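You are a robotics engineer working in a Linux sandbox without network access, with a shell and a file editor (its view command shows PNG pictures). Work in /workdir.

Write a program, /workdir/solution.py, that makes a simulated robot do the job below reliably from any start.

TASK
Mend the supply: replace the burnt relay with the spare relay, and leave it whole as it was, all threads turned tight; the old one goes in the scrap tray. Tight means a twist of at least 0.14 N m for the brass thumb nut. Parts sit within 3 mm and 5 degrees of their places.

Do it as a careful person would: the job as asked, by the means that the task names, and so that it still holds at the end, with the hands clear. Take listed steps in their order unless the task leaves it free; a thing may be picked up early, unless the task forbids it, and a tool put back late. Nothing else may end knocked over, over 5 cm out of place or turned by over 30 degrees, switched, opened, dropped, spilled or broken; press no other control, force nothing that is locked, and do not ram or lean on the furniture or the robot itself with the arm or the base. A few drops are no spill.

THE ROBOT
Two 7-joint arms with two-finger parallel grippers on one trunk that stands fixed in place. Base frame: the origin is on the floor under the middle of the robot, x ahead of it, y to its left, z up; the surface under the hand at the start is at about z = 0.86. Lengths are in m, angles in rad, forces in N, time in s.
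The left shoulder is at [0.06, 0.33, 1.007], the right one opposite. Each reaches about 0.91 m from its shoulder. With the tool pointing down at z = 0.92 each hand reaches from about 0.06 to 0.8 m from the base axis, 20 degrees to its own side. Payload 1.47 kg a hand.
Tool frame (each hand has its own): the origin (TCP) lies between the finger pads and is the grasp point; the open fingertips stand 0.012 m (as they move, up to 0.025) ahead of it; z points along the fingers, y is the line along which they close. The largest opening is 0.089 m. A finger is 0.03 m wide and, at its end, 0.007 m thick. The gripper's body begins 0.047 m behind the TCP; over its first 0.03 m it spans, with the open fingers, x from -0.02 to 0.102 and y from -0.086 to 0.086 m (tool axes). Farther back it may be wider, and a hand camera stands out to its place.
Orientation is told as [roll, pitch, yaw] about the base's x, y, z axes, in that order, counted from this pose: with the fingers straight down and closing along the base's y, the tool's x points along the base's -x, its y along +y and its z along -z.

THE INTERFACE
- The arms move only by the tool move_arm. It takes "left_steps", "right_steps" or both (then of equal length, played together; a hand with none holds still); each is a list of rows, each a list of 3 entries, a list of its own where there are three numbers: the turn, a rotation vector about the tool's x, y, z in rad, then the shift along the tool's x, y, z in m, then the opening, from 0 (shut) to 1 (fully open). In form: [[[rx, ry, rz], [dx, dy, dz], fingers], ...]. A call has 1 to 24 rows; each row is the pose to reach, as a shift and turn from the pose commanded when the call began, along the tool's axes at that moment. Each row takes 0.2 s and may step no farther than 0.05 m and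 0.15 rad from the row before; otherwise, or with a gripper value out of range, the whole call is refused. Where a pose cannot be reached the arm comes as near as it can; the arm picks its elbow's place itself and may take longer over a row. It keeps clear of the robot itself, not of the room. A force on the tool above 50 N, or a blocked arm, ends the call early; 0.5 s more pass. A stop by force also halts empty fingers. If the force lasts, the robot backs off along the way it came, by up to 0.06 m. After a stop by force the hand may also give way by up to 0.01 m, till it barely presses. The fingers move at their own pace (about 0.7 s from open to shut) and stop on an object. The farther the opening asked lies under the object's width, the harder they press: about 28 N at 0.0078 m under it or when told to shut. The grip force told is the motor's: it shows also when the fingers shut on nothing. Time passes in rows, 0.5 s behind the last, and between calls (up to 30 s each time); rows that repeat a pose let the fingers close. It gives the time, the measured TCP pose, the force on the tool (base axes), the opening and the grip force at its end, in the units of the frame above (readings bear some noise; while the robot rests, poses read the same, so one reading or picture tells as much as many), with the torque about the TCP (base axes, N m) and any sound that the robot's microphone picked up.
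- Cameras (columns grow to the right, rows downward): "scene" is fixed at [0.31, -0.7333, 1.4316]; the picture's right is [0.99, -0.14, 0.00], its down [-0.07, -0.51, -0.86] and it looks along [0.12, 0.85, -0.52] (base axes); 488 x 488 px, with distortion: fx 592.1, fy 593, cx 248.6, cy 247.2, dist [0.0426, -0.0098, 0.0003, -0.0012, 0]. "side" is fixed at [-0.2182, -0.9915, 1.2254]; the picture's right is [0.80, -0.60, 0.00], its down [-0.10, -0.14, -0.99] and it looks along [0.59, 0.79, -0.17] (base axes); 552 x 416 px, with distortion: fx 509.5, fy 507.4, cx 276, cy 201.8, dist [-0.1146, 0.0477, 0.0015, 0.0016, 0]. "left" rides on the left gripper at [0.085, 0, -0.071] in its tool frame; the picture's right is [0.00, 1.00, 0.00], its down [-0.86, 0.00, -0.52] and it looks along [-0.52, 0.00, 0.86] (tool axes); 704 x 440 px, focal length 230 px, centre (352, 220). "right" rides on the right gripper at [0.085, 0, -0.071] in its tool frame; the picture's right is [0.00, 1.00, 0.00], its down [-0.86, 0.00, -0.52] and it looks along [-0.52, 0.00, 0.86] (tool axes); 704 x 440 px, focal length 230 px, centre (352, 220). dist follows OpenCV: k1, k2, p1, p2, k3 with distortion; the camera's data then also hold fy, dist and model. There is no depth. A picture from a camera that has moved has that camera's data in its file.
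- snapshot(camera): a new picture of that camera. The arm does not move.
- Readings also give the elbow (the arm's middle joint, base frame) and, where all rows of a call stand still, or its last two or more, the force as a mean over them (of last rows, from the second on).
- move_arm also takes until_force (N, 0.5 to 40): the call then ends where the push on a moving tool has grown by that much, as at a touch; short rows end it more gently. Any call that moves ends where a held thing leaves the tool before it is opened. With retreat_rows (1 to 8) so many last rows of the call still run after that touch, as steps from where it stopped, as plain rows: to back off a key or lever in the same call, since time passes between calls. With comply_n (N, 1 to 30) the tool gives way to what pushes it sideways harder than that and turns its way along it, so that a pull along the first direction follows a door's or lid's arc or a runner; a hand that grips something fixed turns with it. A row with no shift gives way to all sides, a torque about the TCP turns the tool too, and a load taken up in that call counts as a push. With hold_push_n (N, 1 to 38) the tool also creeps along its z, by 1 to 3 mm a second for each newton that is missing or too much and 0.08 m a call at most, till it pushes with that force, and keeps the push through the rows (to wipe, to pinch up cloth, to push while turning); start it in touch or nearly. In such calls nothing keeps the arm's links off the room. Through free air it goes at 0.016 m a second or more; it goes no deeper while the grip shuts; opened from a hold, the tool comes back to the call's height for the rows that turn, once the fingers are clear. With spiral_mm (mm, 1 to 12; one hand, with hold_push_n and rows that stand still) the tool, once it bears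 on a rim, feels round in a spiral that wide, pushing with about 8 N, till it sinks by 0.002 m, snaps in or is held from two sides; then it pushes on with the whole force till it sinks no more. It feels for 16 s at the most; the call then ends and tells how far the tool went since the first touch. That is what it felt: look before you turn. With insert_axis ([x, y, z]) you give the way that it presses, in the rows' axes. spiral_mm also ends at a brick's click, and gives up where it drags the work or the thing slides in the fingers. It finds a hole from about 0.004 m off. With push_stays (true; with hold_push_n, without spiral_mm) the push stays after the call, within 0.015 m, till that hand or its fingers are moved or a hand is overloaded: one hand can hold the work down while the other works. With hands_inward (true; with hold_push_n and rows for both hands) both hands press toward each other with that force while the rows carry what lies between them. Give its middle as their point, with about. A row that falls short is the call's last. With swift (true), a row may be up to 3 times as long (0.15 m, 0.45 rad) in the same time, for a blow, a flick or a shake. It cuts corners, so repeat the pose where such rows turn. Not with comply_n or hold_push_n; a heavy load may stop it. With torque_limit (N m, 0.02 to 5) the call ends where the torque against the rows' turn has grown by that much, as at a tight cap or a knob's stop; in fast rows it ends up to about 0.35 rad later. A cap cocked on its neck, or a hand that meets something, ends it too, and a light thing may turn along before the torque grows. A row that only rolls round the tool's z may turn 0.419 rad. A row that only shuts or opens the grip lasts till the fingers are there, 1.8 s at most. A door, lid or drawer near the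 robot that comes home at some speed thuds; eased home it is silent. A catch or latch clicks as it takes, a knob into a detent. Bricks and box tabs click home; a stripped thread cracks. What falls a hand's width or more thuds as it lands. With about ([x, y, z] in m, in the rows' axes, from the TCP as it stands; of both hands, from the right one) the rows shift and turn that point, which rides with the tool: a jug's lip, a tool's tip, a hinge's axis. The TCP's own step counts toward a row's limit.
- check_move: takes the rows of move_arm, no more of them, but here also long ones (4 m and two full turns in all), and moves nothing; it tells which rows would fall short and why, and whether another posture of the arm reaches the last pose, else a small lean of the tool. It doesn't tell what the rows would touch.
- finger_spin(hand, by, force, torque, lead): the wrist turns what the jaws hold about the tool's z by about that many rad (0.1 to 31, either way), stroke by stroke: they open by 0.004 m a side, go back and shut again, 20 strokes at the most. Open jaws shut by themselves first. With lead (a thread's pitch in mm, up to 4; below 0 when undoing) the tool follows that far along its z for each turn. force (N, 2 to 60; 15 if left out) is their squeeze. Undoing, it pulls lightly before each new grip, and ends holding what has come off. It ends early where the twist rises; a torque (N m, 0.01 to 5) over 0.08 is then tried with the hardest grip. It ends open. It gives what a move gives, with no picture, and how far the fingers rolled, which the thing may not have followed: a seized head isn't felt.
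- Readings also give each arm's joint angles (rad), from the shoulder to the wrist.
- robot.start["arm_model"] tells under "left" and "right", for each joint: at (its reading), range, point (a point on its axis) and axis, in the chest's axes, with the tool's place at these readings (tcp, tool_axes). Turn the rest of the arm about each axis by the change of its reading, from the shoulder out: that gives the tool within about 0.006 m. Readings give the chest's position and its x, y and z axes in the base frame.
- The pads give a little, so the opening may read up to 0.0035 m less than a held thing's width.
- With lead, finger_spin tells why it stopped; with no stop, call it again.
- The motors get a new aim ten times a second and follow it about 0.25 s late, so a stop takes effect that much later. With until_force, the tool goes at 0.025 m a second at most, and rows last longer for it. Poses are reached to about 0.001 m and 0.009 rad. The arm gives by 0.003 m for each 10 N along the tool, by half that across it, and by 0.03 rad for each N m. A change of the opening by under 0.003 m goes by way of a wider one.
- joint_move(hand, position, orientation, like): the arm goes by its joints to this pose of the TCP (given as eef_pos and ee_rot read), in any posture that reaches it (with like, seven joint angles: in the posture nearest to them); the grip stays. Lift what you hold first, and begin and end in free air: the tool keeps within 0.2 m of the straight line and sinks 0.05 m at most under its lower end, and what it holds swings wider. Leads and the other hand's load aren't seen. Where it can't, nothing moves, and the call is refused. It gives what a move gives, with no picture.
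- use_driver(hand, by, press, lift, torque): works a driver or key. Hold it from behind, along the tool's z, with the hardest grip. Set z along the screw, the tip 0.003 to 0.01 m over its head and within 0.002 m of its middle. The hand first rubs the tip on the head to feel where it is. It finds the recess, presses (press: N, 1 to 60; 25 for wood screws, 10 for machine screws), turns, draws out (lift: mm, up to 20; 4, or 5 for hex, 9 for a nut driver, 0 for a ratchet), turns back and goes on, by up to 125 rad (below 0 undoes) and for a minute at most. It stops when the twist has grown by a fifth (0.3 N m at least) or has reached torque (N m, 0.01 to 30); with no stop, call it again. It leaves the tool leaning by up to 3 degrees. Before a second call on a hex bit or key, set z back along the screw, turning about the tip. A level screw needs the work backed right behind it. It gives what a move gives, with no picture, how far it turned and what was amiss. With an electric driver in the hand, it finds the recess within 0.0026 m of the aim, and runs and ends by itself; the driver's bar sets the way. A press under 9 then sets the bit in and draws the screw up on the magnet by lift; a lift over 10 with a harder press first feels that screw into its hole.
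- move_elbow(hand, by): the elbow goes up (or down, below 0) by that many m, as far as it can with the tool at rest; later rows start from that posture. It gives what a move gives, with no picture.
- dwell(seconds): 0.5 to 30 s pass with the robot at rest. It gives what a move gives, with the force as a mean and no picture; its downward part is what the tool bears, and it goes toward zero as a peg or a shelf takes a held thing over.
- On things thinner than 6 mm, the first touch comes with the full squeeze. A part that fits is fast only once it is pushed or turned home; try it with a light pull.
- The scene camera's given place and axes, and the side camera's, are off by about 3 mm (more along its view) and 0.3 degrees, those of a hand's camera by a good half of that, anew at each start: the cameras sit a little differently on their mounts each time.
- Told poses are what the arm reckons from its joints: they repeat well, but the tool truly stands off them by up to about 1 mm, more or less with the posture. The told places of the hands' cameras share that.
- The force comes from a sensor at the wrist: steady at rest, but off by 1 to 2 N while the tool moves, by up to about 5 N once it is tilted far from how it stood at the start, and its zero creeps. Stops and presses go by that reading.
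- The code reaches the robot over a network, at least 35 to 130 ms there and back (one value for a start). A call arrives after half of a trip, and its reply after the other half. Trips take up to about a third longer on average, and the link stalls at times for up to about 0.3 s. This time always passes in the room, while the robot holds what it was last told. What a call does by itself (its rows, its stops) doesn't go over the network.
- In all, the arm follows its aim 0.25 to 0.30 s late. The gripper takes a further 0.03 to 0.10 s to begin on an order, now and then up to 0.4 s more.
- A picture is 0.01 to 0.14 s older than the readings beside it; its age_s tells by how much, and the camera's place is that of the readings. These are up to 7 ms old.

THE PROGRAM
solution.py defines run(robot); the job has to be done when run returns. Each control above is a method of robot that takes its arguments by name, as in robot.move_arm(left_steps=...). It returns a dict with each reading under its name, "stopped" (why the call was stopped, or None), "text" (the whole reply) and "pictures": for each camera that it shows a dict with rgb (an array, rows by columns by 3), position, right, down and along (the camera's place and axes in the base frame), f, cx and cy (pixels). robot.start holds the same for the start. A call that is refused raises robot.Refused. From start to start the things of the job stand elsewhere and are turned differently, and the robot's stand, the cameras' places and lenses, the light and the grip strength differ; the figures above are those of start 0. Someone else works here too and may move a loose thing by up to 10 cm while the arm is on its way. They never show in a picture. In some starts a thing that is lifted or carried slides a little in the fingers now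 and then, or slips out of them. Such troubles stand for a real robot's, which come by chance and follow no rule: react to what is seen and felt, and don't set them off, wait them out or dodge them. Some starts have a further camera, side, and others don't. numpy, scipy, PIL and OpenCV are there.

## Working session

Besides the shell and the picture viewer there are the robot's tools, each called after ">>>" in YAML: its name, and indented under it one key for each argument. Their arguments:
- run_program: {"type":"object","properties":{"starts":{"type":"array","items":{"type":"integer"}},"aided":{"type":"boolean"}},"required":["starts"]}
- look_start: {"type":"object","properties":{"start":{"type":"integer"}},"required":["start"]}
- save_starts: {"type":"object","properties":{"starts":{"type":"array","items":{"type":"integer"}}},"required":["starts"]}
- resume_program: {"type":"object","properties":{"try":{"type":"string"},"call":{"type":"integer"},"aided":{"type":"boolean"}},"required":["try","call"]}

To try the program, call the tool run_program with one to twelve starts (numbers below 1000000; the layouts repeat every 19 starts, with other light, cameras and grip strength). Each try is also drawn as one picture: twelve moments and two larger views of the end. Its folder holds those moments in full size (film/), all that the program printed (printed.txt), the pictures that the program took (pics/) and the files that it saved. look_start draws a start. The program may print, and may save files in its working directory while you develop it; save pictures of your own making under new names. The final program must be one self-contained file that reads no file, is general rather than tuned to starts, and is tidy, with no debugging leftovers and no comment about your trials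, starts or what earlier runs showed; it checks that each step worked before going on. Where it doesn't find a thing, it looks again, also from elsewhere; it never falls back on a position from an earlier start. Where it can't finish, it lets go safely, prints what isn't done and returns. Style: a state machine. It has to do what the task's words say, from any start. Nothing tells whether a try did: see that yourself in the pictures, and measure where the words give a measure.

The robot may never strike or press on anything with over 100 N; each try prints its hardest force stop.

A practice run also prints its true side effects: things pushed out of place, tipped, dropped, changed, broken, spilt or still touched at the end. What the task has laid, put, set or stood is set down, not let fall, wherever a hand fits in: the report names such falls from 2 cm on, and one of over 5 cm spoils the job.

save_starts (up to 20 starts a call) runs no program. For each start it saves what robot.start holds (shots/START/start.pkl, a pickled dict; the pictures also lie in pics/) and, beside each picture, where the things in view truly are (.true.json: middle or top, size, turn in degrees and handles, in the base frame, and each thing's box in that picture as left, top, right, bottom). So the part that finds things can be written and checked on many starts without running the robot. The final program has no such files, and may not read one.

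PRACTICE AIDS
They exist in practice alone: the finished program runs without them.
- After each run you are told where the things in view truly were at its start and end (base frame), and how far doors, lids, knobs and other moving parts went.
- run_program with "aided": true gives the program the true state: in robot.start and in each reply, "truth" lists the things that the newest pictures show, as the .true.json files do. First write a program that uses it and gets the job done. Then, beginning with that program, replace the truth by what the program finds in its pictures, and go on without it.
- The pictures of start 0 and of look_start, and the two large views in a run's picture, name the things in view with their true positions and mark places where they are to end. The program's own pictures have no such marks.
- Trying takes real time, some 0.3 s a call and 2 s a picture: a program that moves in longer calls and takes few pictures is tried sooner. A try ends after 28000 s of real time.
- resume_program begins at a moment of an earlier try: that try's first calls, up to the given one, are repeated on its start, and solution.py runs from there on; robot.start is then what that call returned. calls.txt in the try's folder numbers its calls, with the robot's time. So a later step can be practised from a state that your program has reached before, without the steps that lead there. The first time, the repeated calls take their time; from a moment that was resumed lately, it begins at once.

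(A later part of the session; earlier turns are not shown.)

```bash
cd /workdir && cat src/f_job.py
```

```text
# ---------------------------------------------------------------------- parts

class Status(Enum):
    FITTED = auto()
    HELD = auto()
    LOOSE = auto()
    SCRAPPED = auto()


def grasps_from_above(height, count):
    return [level(0, 0, height, 2 * math.pi * k / count) @ DOWN for k in range(count)]


def leaning(grasps):
    """The same grasps with the tool pitched about the middle of its pads, for a longer reach."""
    pads = pose((0, 0, 0.012))
    return [grasp @ pads @ pose(turn=(0, side * lean, 0)) @ inverse(pads)
            for grasp in grasps for side in (-1, 1) for lean in (0.2, 0.35, 0.5)]


NUT_GRASPS = grasps_from_above(0.0275, 8)
COVER_GRASPS = grasps_from_above(0.030, 2)
RELAY_GRASPS = grasps_from_above(0.047, 4) + leaning(grasps_from_above(0.047, 4))

# Points on the low parts of the gripper and its camera, in the tool's frame.
GRIPPER_HULL = np.array(
    [(x, y, -0.028) for x in (-0.018, 0.018) for y in (-0.05, 0.0, 0.05)]
    + [(x, y, -0.047) for x in (-0.03, 0.03) for y in (-0.075, 0.075)]
    + [(x, y, -0.047) for x in (0.07, 0.11) for y in (-0.03, 0.03)])


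class Part:
    """A thing to be handled.  seat is its place in the supply's frame, where it has one."""

    def __init__(self, name, kind, size, grip, grasps, status, seat=None):
        self.name, self.kind, self.size, self.grip, self.grasps = name, kind, size, grip, grasps
        self.status, self.seat = status, seat
        self.pose = None

    def width(self, grasp):
        return self.grip[int(np.argmax(np.abs(grasp[:3, 1])))]


def make_nut(side):
    size = (2 * NUT_RADIUS, 2 * NUT_RADIUS, NUT_HEIGHT)
    return Part("nut", A_NUT, size, size, NUT_GRASPS, Status.FITTED,
                level(side * STUD_X, 0, CASE[2] + COVER[2]))


# -------------------------------------------------------------- the workbench

class Workbench:
    """What is where, and the handling that all steps of the job share."""

    def __init__(self, robot):
        readings = dict(robot.start)
        self.arms = [Arm(robot, name, readings) for name in HANDS]
        self.map = BenchMap()
        self.supply = None
        self.cover = Part("cover", THE_COVER, (*COVER[:2], COVER[2] + HANDLE[2]), HANDLE,
                          COVER_GRASPS, Status.FITTED, level(0, 0, CASE[2]))
        self.nuts = [make_nut(1), make_nut(-1)]
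        self.burnt = Part("burnt relay", THE_BURNT, RELAY, RELAY, RELAY_GRASPS, Status.FITTED)
        self.spare = Part("spare relay", THE_SPARE, RELAY, RELAY, RELAY_GRASPS, Status.LOOSE)
        self.tray = Part("scrap tray", THE_TRAY, TRAY, TRAY, [], Status.LOOSE)
        self.parts = [self.cover, *self.nuts, self.burnt, self.spare, self.tray]
        self.cover_place = None         # kept free for the cover

    @property
    def closed(self):
        return self.cover.status is Status.FITTED

    def place_supply(self, where):
        """Note where the supply stands, and with it all that is fitted to it."""
        if self.supply is not None and abs(wrap(yaw_of(where) - yaw_of(self.supply))) > math.pi / 2:
            where = where @ level(0, 0, 0, math.pi)
        self.supply = where
        for part in self.parts:
            if part.status is Status.FITTED and part.seat is not None:
                part.pose = self.seat_of(part)

    def seat_of(self, part):
        return levelled(self.supply @ part.seat, BENCH + part.seat[2, 3])

    def holder(self, part):
        return next((arm for arm in self.arms if arm.load is part), None)

    # Choosing a hand.

    def engage(self, arm):
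        """Give the room over the bench to this arm, and make sure of its camera."""
        for other in self.arms:
            if other is not arm:
                other.park()
        if arm.mount is None:
            self.calibrate(arm)
        return arm

    def nearest_arm(self, where):
        """The arm that best holds its hand over a place."""
        def shortfall(arm):
            tool = arm.with_twist((*where[:2, 3], CARRY_HEIGHT), 0.0)
            return min(arm.strain(tool), 50 + 100 * arm.stretch(tool)) + self.arms.index(arm)
        return min(self.arms, key=shortfall)

    def calibrate(self, arm):
        shape, base = (COVER_SHAPE, self.cover.seat) if self.closed else (CASE_SHAPE, np.eye(4))
        arm.set_fingers(0.035)
        twists = sorted((-2.3, -0.8, 0.8, 2.3), key=lambda t: t * -np.sign(arm.twist(arm.tool)))
        views = []
        for twist, height in zip(twists, (1.05, 1.01, 1.05, 1.01)):
            arm.travel(arm.within_reach(arm.with_twist((*self.supply[:2, 3], height), twist)))
            views.append(arm.look())
            self.add_to_map(views[-1])
        arm.mount = calibrate(shape, views, self.supply @ base)
        if arm.mount is None:
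            self.find_supply(views)
            raise Setback(f"the supply was not where the {arm.name} camera looked for it")

    # Looking.

    def scene(self):
        return View(self.arms[0].call("snapshot", camera="scene")["pictures"]["scene"])

    def add_to_map(self, view):
        tray = self.tray.pose[1, 3] if self.tray.pose is not None else -1.0
        self.map.add(view, self.supply, max(tray + 0.06, self.supply[1, 3] + 0.14))

    def lookouts(self, last):
        """Pictures from one place after another, beginning over the last known one."""
        posts = [] if last is None else [(last[:2, 3], twist) for twist in (2.4, -2.4, 0.6)]
        posts += [((0.50, y), twist) for y in (-0.3, -0.05, 0.2) for twist in (2.6, -1.2)]
        for place, twist in posts:
            busy = [arm for arm in self.arms if arm.load]
            arm = busy[0] if busy else self.nearest_arm(level(*place, 0))
            for other in self.arms:
                if other is not arm:
                    other.park()
            x, y = place
            post = arm.with_twist((x, np.clip(y, -0.5, 0.2) if arm.name == "right" else y, 1.1), twist)
            arm.travel(arm.within_reach(post))
            yield arm.look()

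    def search(self, name, kind, z, last, views, taken=()):
        """Find a thing in these pictures, or else in new ones; two of them have to agree."""
        views, more = list(views), self.lookouts(last)
        while True:
            places = [place for place in kind.agreed(views[-5:], z)
                      if all(apart(place, other) > 0.015 for other in taken)]
            if places:
                return places[0] if last is None else min(places, key=lambda p: apart(p, last))
            views.append(next(more, None))
            if views[-1] is None:
                raise Setback(f"the {name} is nowhere to be seen")

    def find_supply(self, views):
        kind, z = (THE_COVER, BENCH + CASE[2]) if self.closed else (THE_CASE, BENCH)
        self.place_supply(levelled(self.search("supply", kind, z, self.supply, views), BENCH))

    def find_loose(self, part, views):
        taken = [other.pose for other in self.parts if other is not part
                 and other.kind is part.kind and other.pose is not None]
        part.pose = self.search(part.name, part.kind, BENCH, part.pose, views, taken)

    def look_at_supply(self, arm):
        """Measure the supply's place from where the hand is, and return the picture."""
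        view = arm.look()
        if arm.load:
            half = np.array(arm.load.size) / 2 + 0.002
            view = view.without(carry(arm.tool @ inverse(arm.grasp),
                                      corners(-half, half) + (0, 0, arm.load.size[2] / 2)))
        kind, base = (THE_COVER, self.cover.seat) if self.closed else (THE_CASE, np.eye(4))
        fit = kind.near(view, self.supply @ base, 0.014, 0.08, NEARLY_LEVEL)
        if not fit or fit.doubt > 0.0006:
            self.find_supply([self.scene(), view])
            raise Setback("the supply has moved")
        self.place_supply(fit.pose @ inverse(base))
        return view

    def look_at(self, part, arm):
        """Measure a part's place from where the hand is; false if it is not where it was."""
        before = part.pose
        if part.status is Status.FITTED:
            self.look_at_supply(arm)
        else:
            view = arm.look()
            fit = part.kind.near(view, part.pose, 0.015, max(part.kind.swing, 0.15))
            if not fit:
                self.find_loose(part, [self.scene(), view])
                return False
            part.pose = fit.pose
        turned = abs(wrap(yaw_of(part.pose) - yaw_of(before)))
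        return apart(part.pose, before) < 0.012 and (turned < 0.4 or part.kind is A_NUT)

    def look_at_load(self, arm, view):
        """Measure how the held part sits in the fingers."""
        part = arm.load
        fit = part.kind.near(view, arm.tool @ inverse(arm.grasp), 0.004, 0.0, IN_THE_FINGERS[part.kind])
        if fit:
            arm.grasp = inverse(fit.pose) @ arm.tool
        return fit is not None

    # Taking and putting.

    def clearance(self, part, tool, opening):
        """How near the gripper comes to the supply or to another part."""
        tip = fingertip_lead(opening)
        fingers = corners((-0.015, -opening / 2 - 0.01, tip), (0.015, opening / 2 + 0.01, tip - 0.02))
        points = carry(tool, np.vstack([GRIPPER_HULL, fingers]))
        others = [(other.pose, other.size) for other in self.parts
                  if other is not part and other.status is Status.LOOSE and other.pose is not None]
        others.append((self.supply, (CASE[0], CASE[1] + 0.01, STUD_TOP + 0.01 * self.closed)))
        return min(np.hypot(gap_to(where, size, points),
                            np.maximum(points[:, 2] - where[2, 3] - size[2], 0)).min()
                   for where, size in others)

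    def awkwardness(self, part, arm, tool, grasp):
        """The cost of having the hand at this pose.  The camera is best on the robot's side."""
        cost = arm.strain(tool) + 0.3 * tool[0, 0]
        if cost < math.inf and part.status is Status.LOOSE:
            cost += 400 * max(0.0, 0.012 - self.clearance(part, tool, part.width(grasp) + 0.014))
        return cost

    def choose_grasp(self, part, goals):
        def cost(choice):
            arm, grasp = choice
            onward = min(arm.strain(goal @ grasp) for goal in goals) if tilt_of(grasp) < 0.1 else math.inf
            return (self.awkwardness(part, arm, part.pose @ grasp, grasp) + min(onward, 4.0)
                    + 5 * tilt_of(grasp) + self.arms.index(arm) + 0.5 * (part.width(grasp) < max(part.grip[1], 0)))
        best = min(((arm, grasp) for arm in self.arms for grasp in part.grasps), key=cost)
        if cost(best) == math.inf:
            raise Setback(f"the {part.name} is out of reach")
        return best

    def grip(self, part, goals):
        """Close the fingers on a part, with the hand that is best for going on to a goal."""
        for _ in range(4):
            arm, grasp = self.choose_grasp(part, goals)
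            self.engage(arm).set_fingers(part.width(grasp) + 0.014)
            above = at_height(part.pose @ grasp, CARRY_HEIGHT)
            if part is self.burnt and part.status is Status.FITTED:
                arm.travel(arm.within_reach(shifted(above, *(self.supply - part.pose)[:2, 3], 0.02)))
            else:
                arm.travel(above)
            if not self.look_at(part, arm):
                continue
            if part.kind is A_NUT:
                part.pose = level(*part.pose[:3, 3], yaw_of(arm.tool @ inverse(grasp)))
            if part.status is Status.LOOSE:
                self.descend(arm, shifted(part.pose @ grasp, z=0.05))
                if not self.look_at(part, arm):
                    continue
            self.close_on(arm, part, grasp)
            return arm
        raise Setback(f"the {part.name} does not stay in one place")

    def descend(self, arm, target):
        if apart(arm.tool, target) > 0.004:
            arm.move(at_height(target, arm.tool[2, 3]))
        if arm.move(target, 0.005, until_force=6.0)["stopped"]:
            raise Setback("something is in the hand's way")

    def close_on(self, arm, part, grasp):
        target = part.pose @ grasp
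        self.descend(arm, shifted(target, z=0.005))
        arm.ease_to(target, 0.0007)
        arm.set_fingers(0.0)
        if not -0.004 < arm.width - part.width(grasp) < 0.002:
            arm.set_fingers(part.width(grasp) + 0.014)
            raise Setback(f"the fingers did not close on the {part.name}")
        arm.load, arm.grasp, part.status = part, inverse(part.pose) @ arm.tool, Status.HELD

    def fetch(self, part, goals):
        """Get a part into a hand that reaches a goal, if need be by way of the bench."""
        for _ in range(3):
            arm = self.holder(part) or self.grip(part, goals)
            goal = min(goals, key=lambda goal: arm.strain(goal @ arm.grasp) + 0.3 * (goal @ arm.grasp)[0, 0])
            if arm.strain(goal @ arm.grasp) < math.inf and tilt_of(arm.grasp) < 0.1:
                return self.engage(arm), goal
            self.put_aside(arm, self.nearest_arm(goals[0]))
        raise Setback(f"no hand can bring the {part.name} to its place")

    def free_place(self, part, arms, grasp):
        """The handiest bare place for a part that these arms reach; the first holds it so."""
        room, cells = self.map.room(), self.map.grid.points[::4, ::4].reshape(-1, 2)
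        margin = 0.012 if part is self.cover else 0.025
        across = np.linspace(-0.5, 0.5, 9)
        footprint = np.array([(x * part.size[0], y * part.size[1], 0) for x in across for y in across])
        others = [(other.pose, other.size, 0.045) for other in self.parts
                  if other is not part and other.status is Status.LOOSE and other.pose is not None]
        others.append((self.supply, (CASE[0], CASE[1] + 0.03), 0.02 if part is self.cover else 0.045))
        if part is not self.cover and self.closed and self.cover_place is not None:
            others.append((self.cover_place, COVER, 0.05))
        cells = cells[self.map.grid.read(room, cells) > margin + min(part.size[:2]) / 2]
        best = (math.inf, None)
        for x, y in cells:
            remoteness = 4 * math.hypot(x - part.pose[0, 3], y - part.pose[1, 3])
            remoteness += 20 * max(0.0, x - self.supply[0, 3])
            for yaw in np.arange(8) * math.pi / 4:
                if remoteness - 0.3 > best[0]:
                    break
                place = level(x, y, BENCH, yaw)
                tool, points = place @ grasp, carry(place, footprint)
                spare = min([self.map.grid.read(room, points).min() - margin]
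                            + [gap_to(where, size, points).min() - gap for where, size, gap in others])
                if spare < 0:
                    continue
                cost = remoteness + 0.3 * tool[0, 0] + 30 * max(0.0, 0.025 - spare) + arms[0].strain(tool)
                cost += sum(arm.strain(arm.with_twist(tool[:3, 3], 0.0)) for arm in arms[1:])
                if cost < best[0] and self.clearance(part, tool, part.width(grasp) + 0.014) > 0.015:
                    best = (cost, place)
        if best[1] is None:
            raise Setback(f"there is no free place for the {part.name}")
        return best[1]

    def put_aside(self, arm, next_arm):
        part = arm.load
        part.pose = arm.tool @ inverse(arm.grasp)
        self.set_down(arm, self.free_place(part, [arm, next_arm], arm.grasp))
        if not self.look_at(part, arm):
            print(f"The {part.name} did not stay where it was put.")

    def set_down(self, arm, place):
        """Lower the held part until it stands on something, and only then let go."""
        part = arm.load
        arm.travel(at_height(place @ arm.grasp, CARRY_HEIGHT))
        self.look_at_load(arm, arm.look())
        self.descend(arm, shifted(place @ arm.grasp, z=0.008))
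        if not arm.feel_down(0.014):
            self.map.strike(place)
            raise Setback(f"nothing bears the {part.name}")
        self.let_go(arm)
        part.pose = levelled(part.pose, place[2, 3])

    def let_go(self, arm):
        opening = arm.width + 0.014
        arm.unload()
        arm.set_fingers(opening)
        arm.withdraw()


# ------------------------------------------------------------------- the job

STROKE = 4.9                # one turn of the wrist at a nut
THREAD_START = 0.005        # how high a nut sits over its seat before its thread takes
TIGHT = 0.14                # N m


class State(Enum):
    SURVEY = auto()
    UNDO_NUT = auto()
    PARK_NUT = auto()
    LIFT_COVER = auto()
    PARK_COVER = auto()
    PULL_RELAY = auto()
    SCRAP_RELAY = auto()
    PLUG_SPARE = auto()
    FIT_COVER = auto()
    START_NUT = auto()
    TIGHTEN_NUT = auto()
    INSPECT = auto()
    DONE = auto()


class Job(Workbench):
    """The state machine.  Each state is a method that returns the next state.

    A state that meets a setback is entered again, and goes on from what is then known.
    """

    def __init__(self, robot):
        super().__init__(robot)
        self.first_views = [arm.view(robot.start["pictures"][arm.name]) for arm in self.arms]
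        self.first_views.append(View(robot.start["pictures"]["scene"]))
        self.nut = self.nuts[0]         # the one being worked on
        self.tight = []

    def run(self):
        state, setbacks = State.SURVEY, Counter()
        while state is not State.DONE:
            try:
                state = getattr(self, state.name.lower())()
            except Setback as setback:
                print(f"{state.name}: {setback}.")
                setbacks[state] += 1
                if setbacks[state] > 6:
                    break
        self.finish()

    def survey(self):
        views = self.first_views
        self.find_supply(views)
        for part in (self.tray, self.spare):
            self.find_loose(part, views)
        for view in views:
            self.add_to_map(view)
        arm, grasp = self.choose_grasp(self.cover, [self.cover.pose])
        self.engage(arm)
        self.look_at_supply(arm)
        self.cover_place = self.free_place(self.cover, [arm], grasp)
        self.nuts.sort(key=lambda nut: self.nearest_arm(nut.pose) is not arm)
        self.nut = self.nuts[0]
        return State.UNDO_NUT

    def over_nut(self, nut, twist):
        """Bring the open fingers round a nut on its stud, with the wrist so turned."""
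        arm = self.engage(self.nearest_arm(nut.pose))
        arm.set_fingers(0.034)
        for _ in range(3):
            above = arm.with_twist((*nut.pose[:2, 3], CARRY_HEIGHT), twist)
            if arm.strain(above) == math.inf:
                raise Setback("a nut is out of reach")
            arm.travel(above)
            if self.look_at(nut, arm):
                break
        target = arm.with_twist((nut.pose @ NUT_GRASPS[0])[:3, 3] + (0, 0, 0.0005), twist)
        self.descend(arm, shifted(target, z=0.005))
        arm.ease_to(target)
        return arm

    def undo_nut(self):
        nut = self.nut
        arm = self.over_nut(nut, -STROKE / 2)
        for stroke in range(16):
            slack = arm.push
            arm.set_fingers(0.0)
            if abs(arm.width - nut.grip[0]) > 0.004:
                arm.set_fingers(0.034)
                raise Setback("the fingers did not close on the nut")
            arm.roll(-STROKE, -PITCH * STROKE / (2 * math.pi))
            if stroke % 2:
                arm.rise(0.003)
                if slack - arm.push < 2.0:
                    break
                arm.rise(-0.003)
            arm.set_fingers(0.034)
            arm.roll(STROKE)
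        else:
            raise Setback("the nut does not come off")
        height = arm.tool[2, 3] - 0.003 - (nut.pose[2, 3] + THREAD_START)
        arm.load, arm.grasp, nut.status = nut, level(0, 0, height) @ DOWN, Status.HELD
        arm.rise(0.012, 0.003)
        return State.PARK_NUT

    def park_nut(self):
        arm = self.holder(self.nut)
        if arm:
            self.put_aside(arm, arm)
        else:
            self.find_loose(self.nut, [self.scene()])
        if self.nut is self.nuts[0]:
            self.nut = self.nuts[1]
            return State.UNDO_NUT
        return State.LIFT_COVER

    def lift_cover(self):
        arm = self.grip(self.cover, [self.cover_place, self.cover_place @ level(0, 0, 0, math.pi)])
        arm.rise(0.018, 0.003)
        return State.PARK_COVER

    def park_cover(self):
        arm = self.holder(self.cover)
        if arm:
            self.put_aside(arm, arm)
        else:
            self.find_loose(self.cover, [self.scene()])
        return State.PULL_RELAY

    def find_socket(self):
        """The socket is in that half of the case which has the green board."""
        arm = self.engage(self.nearest_arm(self.supply))
        across = yaw_of(self.supply) + math.pi / 2
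        above = min((level(*self.supply[:2, 3], 1.04, yaw) @ DOWN for yaw in (across, across + math.pi)),
                    key=lambda tool: tool[0, 0] + 9 * (abs(arm.twist(tool)) > FULL_TWIST))
        arm.travel(arm.within_reach(above @ pose((-0.04, 0, 0))))
        view = self.look_at_supply(arm)
        board = Grid((0.008, -0.03), (0.065, 0.04), 0.003).points.reshape(-1, 2)
        green = {}
        for side in (-1, 1):
            points = np.column_stack([board * side, np.full(len(board), 0.01)])
            green[side] = is_green(sample(view.rgb, view.project(carry(self.supply, points)))).mean()
        side = max(green, key=green.get)
        if green[side] < 0.1 or green[side] < 2 * green[-side]:
            raise Setback("the board with the socket is not to be seen")
        self.burnt.seat = self.spare.seat = level(side * SOCKET_X, 0, SOCKET_SEAT)
        self.place_supply(self.supply)

    def places_in_tray(self):
        middle = self.tray.pose[:2, 3]
        return [level(*middle, BENCH + TRAY_FLOOR, k * math.pi / 4) for k in range(8)]

    def pull_relay(self):
        if self.burnt.seat is None:
            self.find_socket()
        if self.burnt.status is Status.FITTED:
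            arm = self.grip(self.burnt, self.places_in_tray())
            arm.rise(0.016, 0.002)
        return State.SCRAP_RELAY

    def scrap_relay(self):
        arm, place = self.fetch(self.burnt, self.places_in_tray())
        arm.travel(at_height(place @ arm.grasp, CARRY_HEIGHT + 0.01))
        if not self.look_at(self.tray, arm):
            raise Setback("the tray has moved")
        self.set_down(arm, level(*self.tray.pose[:2, 3], place[2, 3], yaw_of(place)))
        self.burnt.status = Status.SCRAPPED
        self.check_tray(arm)
        return State.PLUG_SPARE

    def check_tray(self, arm):
        view = arm.look()
        floor = Grid((-0.045, -0.032), (0.046, 0.033), 0.002).points.reshape(-1, 2)
        pixels = view.project(carry(self.tray.pose, np.column_stack([floor, np.full(len(floor), 0.02)])))
        filled = view.sees(pixels) & ~is_red(sample(view.rgb, pixels))
        if filled.sum() < 60:
            self.burnt.status = Status.LOOSE
            raise Setback("the burnt relay is not in the tray")

    def plug_spare(self):
        seat = self.seat_of(self.spare)
        arm, goal = self.fetch(self.spare, [seat, seat @ level(0, 0, 0, math.pi)])
        way_round = inverse(seat) @ goal
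        above = at_height(goal @ arm.grasp, CARRY_HEIGHT + 0.02)
        arm.travel(arm.within_reach(shifted(above, *(self.supply - goal)[:2, 3])))
        self.look_at_supply(arm)
        self.look_at_load(arm, arm.look())
        seated = self.seat_of(self.spare) @ way_round @ arm.grasp
        arm.move(at_height(seated, CARRY_HEIGHT))
        self.descend(arm, shifted(seated, z=0.016))
        arm.ease_to(shifted(seated, z=0.010))
        arm.feel_down(0.014)
        arm.play([np.eye(4)] * 10, hold_push_n=20.0)
        arm.rise(arm.push * 0.0003)
        slack = arm.push
        if arm.tool[2, 3] - seated[2, 3] > 0.003:
            arm.rise(0.015, 0.003)
            raise Setback("the spare relay did not go into its socket")
        self.let_go(arm)
        self.spare.status = Status.FITTED
        view = self.look_at_supply_from_above(arm)
        fit = THE_SPARE.near(view, self.spare.pose, 0.002, 0.0, (0.001, 0.001, 0.01, 1e-6, 1e-6, 0.05))
        return State.FIT_COVER

    def look_at_supply_from_above(self, arm):
        arm.travel(arm.within_reach(level(*self.supply[:2, 3], CARRY_HEIGHT + 0.02, yaw_of(arm.tool)) @ DOWN))
        return self.look_at_supply(arm)

    def fit_cover(self):
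        arm, goal = self.fetch(self.cover, [self.seat_of(self.cover)])
        above = at_height(goal @ arm.grasp, CARRY_HEIGHT + 0.02)
        beside = min((above @ pose((0, side * 0.17, 0)) for side in (-1, 1)),
                     key=lambda tool: tool[0, 3] + 9 * (abs(arm.twist(tool)) > FULL_TWIST))
        arm.travel(arm.within_reach(beside))
        self.look_at_supply(arm)
        arm.travel(at_height(self.seat_of(self.cover) @ arm.grasp, CARRY_HEIGHT))
        self.look_at_load(arm, arm.look())
        seated = self.seat_of(self.cover) @ arm.grasp
        self.descend(arm, shifted(seated, z=0.022))
        arm.ease_to(shifted(seated, z=0.016))
        arm.feel_down(0.02)
        if arm.tool[2, 3] - seated[2, 3] > 0.002:
            arm.play([np.eye(4)] * 2, hold_push_n=5.0, spiral_mm=3.0)
        if arm.tool[2, 3] - seated[2, 3] > 0.002:
            arm.rise(0.018, 0.003)
            raise Setback("the cover did not go over the studs")
        self.let_go(arm)
        self.cover.status = Status.FITTED
        self.look_at_supply(arm)
        self.nuts.sort(key=lambda nut: self.nearest_arm(self.seat_of(nut)) is not arm)
        self.nut = self.nuts[0]
        return State.START_NUT

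    def start_nut(self):
        nut = self.nut
        arm, _ = self.fetch(nut, [self.seat_of(nut) @ level(0, 0, 0, k * math.pi / 2) for k in range(4)])
        arm.travel(arm.with_twist((*self.seat_of(nut)[:2, 3], CARRY_HEIGHT), STROKE / 2))
        self.look_at_supply(arm)
        self.descend(arm, shifted(self.nut_seated(arm), z=0.022))
        self.look_at_supply(arm)
        self.look_at_load(arm, arm.look())
        seated = self.nut_seated(arm)
        arm.ease_to(shifted(seated, z=0.0125))
        arm.feel_down(0.014)
        if arm.tool[2, 3] - seated[2, 3] > THREAD_START + 0.0025:
            arm.play([np.eye(4)] * 2, hold_push_n=4.0, spiral_mm=3.0)
        if abs(arm.tool[2, 3] - seated[2, 3] - THREAD_START) > 0.0025:
            arm.rise(0.015, 0.003)
            raise Setback("the nut did not go onto its stud")
        arm.unload()
        nut.status, nut.pose = Status.FITTED, self.seat_of(nut)
        arm.roll(STROKE, PITCH * STROKE / (2 * math.pi))
        arm.set_fingers(0.034)
        return State.TIGHTEN_NUT

    def nut_seated(self, arm):
        """The tool's pose with the held nut at its seat."""
        held = arm.tool @ inverse(arm.grasp)
        return level(*self.seat_of(self.nut)[:3, 3], yaw_of(held)) @ arm.grasp

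    def tighten_nut(self):
        nut = self.nut
        arm = self.over_nut(nut, STROKE / 2)
        for stroke in range(10):
            arm.set_fingers(nut.grip[0] - 0.0035)
            seated = arm.roll(STROKE, torque_limit=0.06)["stopped"]
            arm.set_fingers(0.034)
            arm.roll(arm.twist(arm.tool) - STROKE / 2)
            if seated and stroke > 4:
                break
        for torque in (0.24, 0.2, 0.17):
            reply = arm.call("finger_spin", hand=arm.name, by=7.0, lead=1000 * PITCH, torque=torque)
            if "torque asked for" in reply["text"]:
                break
        else:
            raise Setback("the nut does not get tight")
        arm.set_fingers(0.034)
        arm.withdraw()
        view = self.look_at_supply(arm)
        fit = A_NUT.near(view, nut.pose, 0.001, 0.0, (0.0005, 0.0005, 0.01, 1e-6, 1e-6, 1e-6))
        self.tight.append(nut)
        if nut is self.nuts[0]:
            self.nut = self.nuts[1]
            return State.START_NUT
        return State.INSPECT

    def inspect(self):
        return State.DONE

    def finish(self):
        for arm in self.arms:
            arm.park()
        print("finished", [(part.name, part.status.name) for part in self.parts], len(self.tight))


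def run(robot):
    Job(robot).run()
```

```bash
cd /workdir && ls runs/ | tail -8; ls runs/015_start0; grep -n "===" runs/015_start0/log.txt | head -30; awk '/=== UNDO_NUT/{c++} c==2' runs/015_start0/log.txt | cut -c1-260 | head -40
```

```text
012_start0
012_start8
013_start0
013_start1
014_start0
014_start12
015_start0
015_start12
calls.txt
film
film.png
log.txt
map.png
pics
printed.txt
solution.py
views.jsonl
1:=== SURVEY t=0 call 0
22:=== UNDO_NUT t=29.9 call 18
71:=== PARK_NUT t=112.5 call 66
86:=== UNDO_NUT t=128.8 call 77
97:=== UNDO_NUT t=148.0 call 86
107:=== UNDO_NUT t=167.6 call 94
117:=== UNDO_NUT t=187.4 call 102
127:=== UNDO_NUT t=207.1 call 110
137:=== UNDO_NUT t=226.8 call 118
147:=== UNDO_NUT t=246.9 call 126
=== UNDO_NUT t=128.8 call 77
  78 t=130.4 move_ r {'n': 1, 'rz': 0.0, 'd': [0.0, 0.0, 0.0], 'o': 34.0} p=[0.3413, -0.0295, 0.9993] r=[-0.004, 0.002, 0.0] F=[-0.3, 0.0, -0.1] M=[0.0, -0.04, 0.01] w=0.034 g=0.0
  79 t=134.0 joint r {} p=[0.4048, -0.0926, 0.9997] r=[-0.004, -0.002, -2.6] F=[-0.1, 0.1, 0.0] M=[-0.01, 0.0, 0.0] w=0.034 g=0.1
  80 t=137.6 joint r {} p=[0.4673, -0.1544, 1.0002] r=[-0.002, 0.0, 1.098] F=[-0.1, -0.1, 0.1] M=[0.01, -0.01, 0.01] w=0.034 g=0.1
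  82 t=138.7 SNAP#9 right truth {'bench suppl': [([0.491, -0.072, 0.898], -112.0, 0)], 'supply cove': [([0.499, -0.075, 0.935], -112.0, 0)], 'spare relay': [([0.47, -0.222, 0.881], 164.0, 0)], 'brass thumb': [([0.341, -0.031, 0.866], -23.0, 0), ([0.467, -0.155
    near THE_COVER from [0.4989 -0.0745 0.9242 yaw 68.30 tilt 0.11] -> NONE
  83 t=138.7 SNAP#10 scene truth {'bench suppl': [([0.491, -0.072, 0.898], -112.0, 0)], 'supply cove': [([0.499, -0.075, 0.935], -112.0, 0)], 'spare relay': [([0.47, -0.222, 0.881], 164.0, 0)], 'brass thumb': [([0.341, -0.031, 0.866], -23.0, 0), ([0.467, -0.15
  84 t=146.9 joint r {} p=[0.499, -0.0745, 1.0998] r=[-0.002, -0.003, -0.218] F=[-0.3, 0.0, -0.3] M=[0.01, -0.04, 0.01] w=0.034 g=0.0
  86 t=148.0 SNAP#11 right truth {'bench suppl': [([0.491, -0.072, 0.898], -112.0, 0)], 'supply cove': [([0.499, -0.075, 0.935], -112.0, 0)], 'spare relay': [([0.47, -0.222, 0.881], 164.0, 0)], 'brass thumb': [([0.341, -0.031, 0.866], -23.0, 0), ([0.467, -0.15
    search supply -> [0.4990 -0.0746 0.9240 yaw 68.36 tilt 0.00]
UNDO_NUT: the supply has moved.
```

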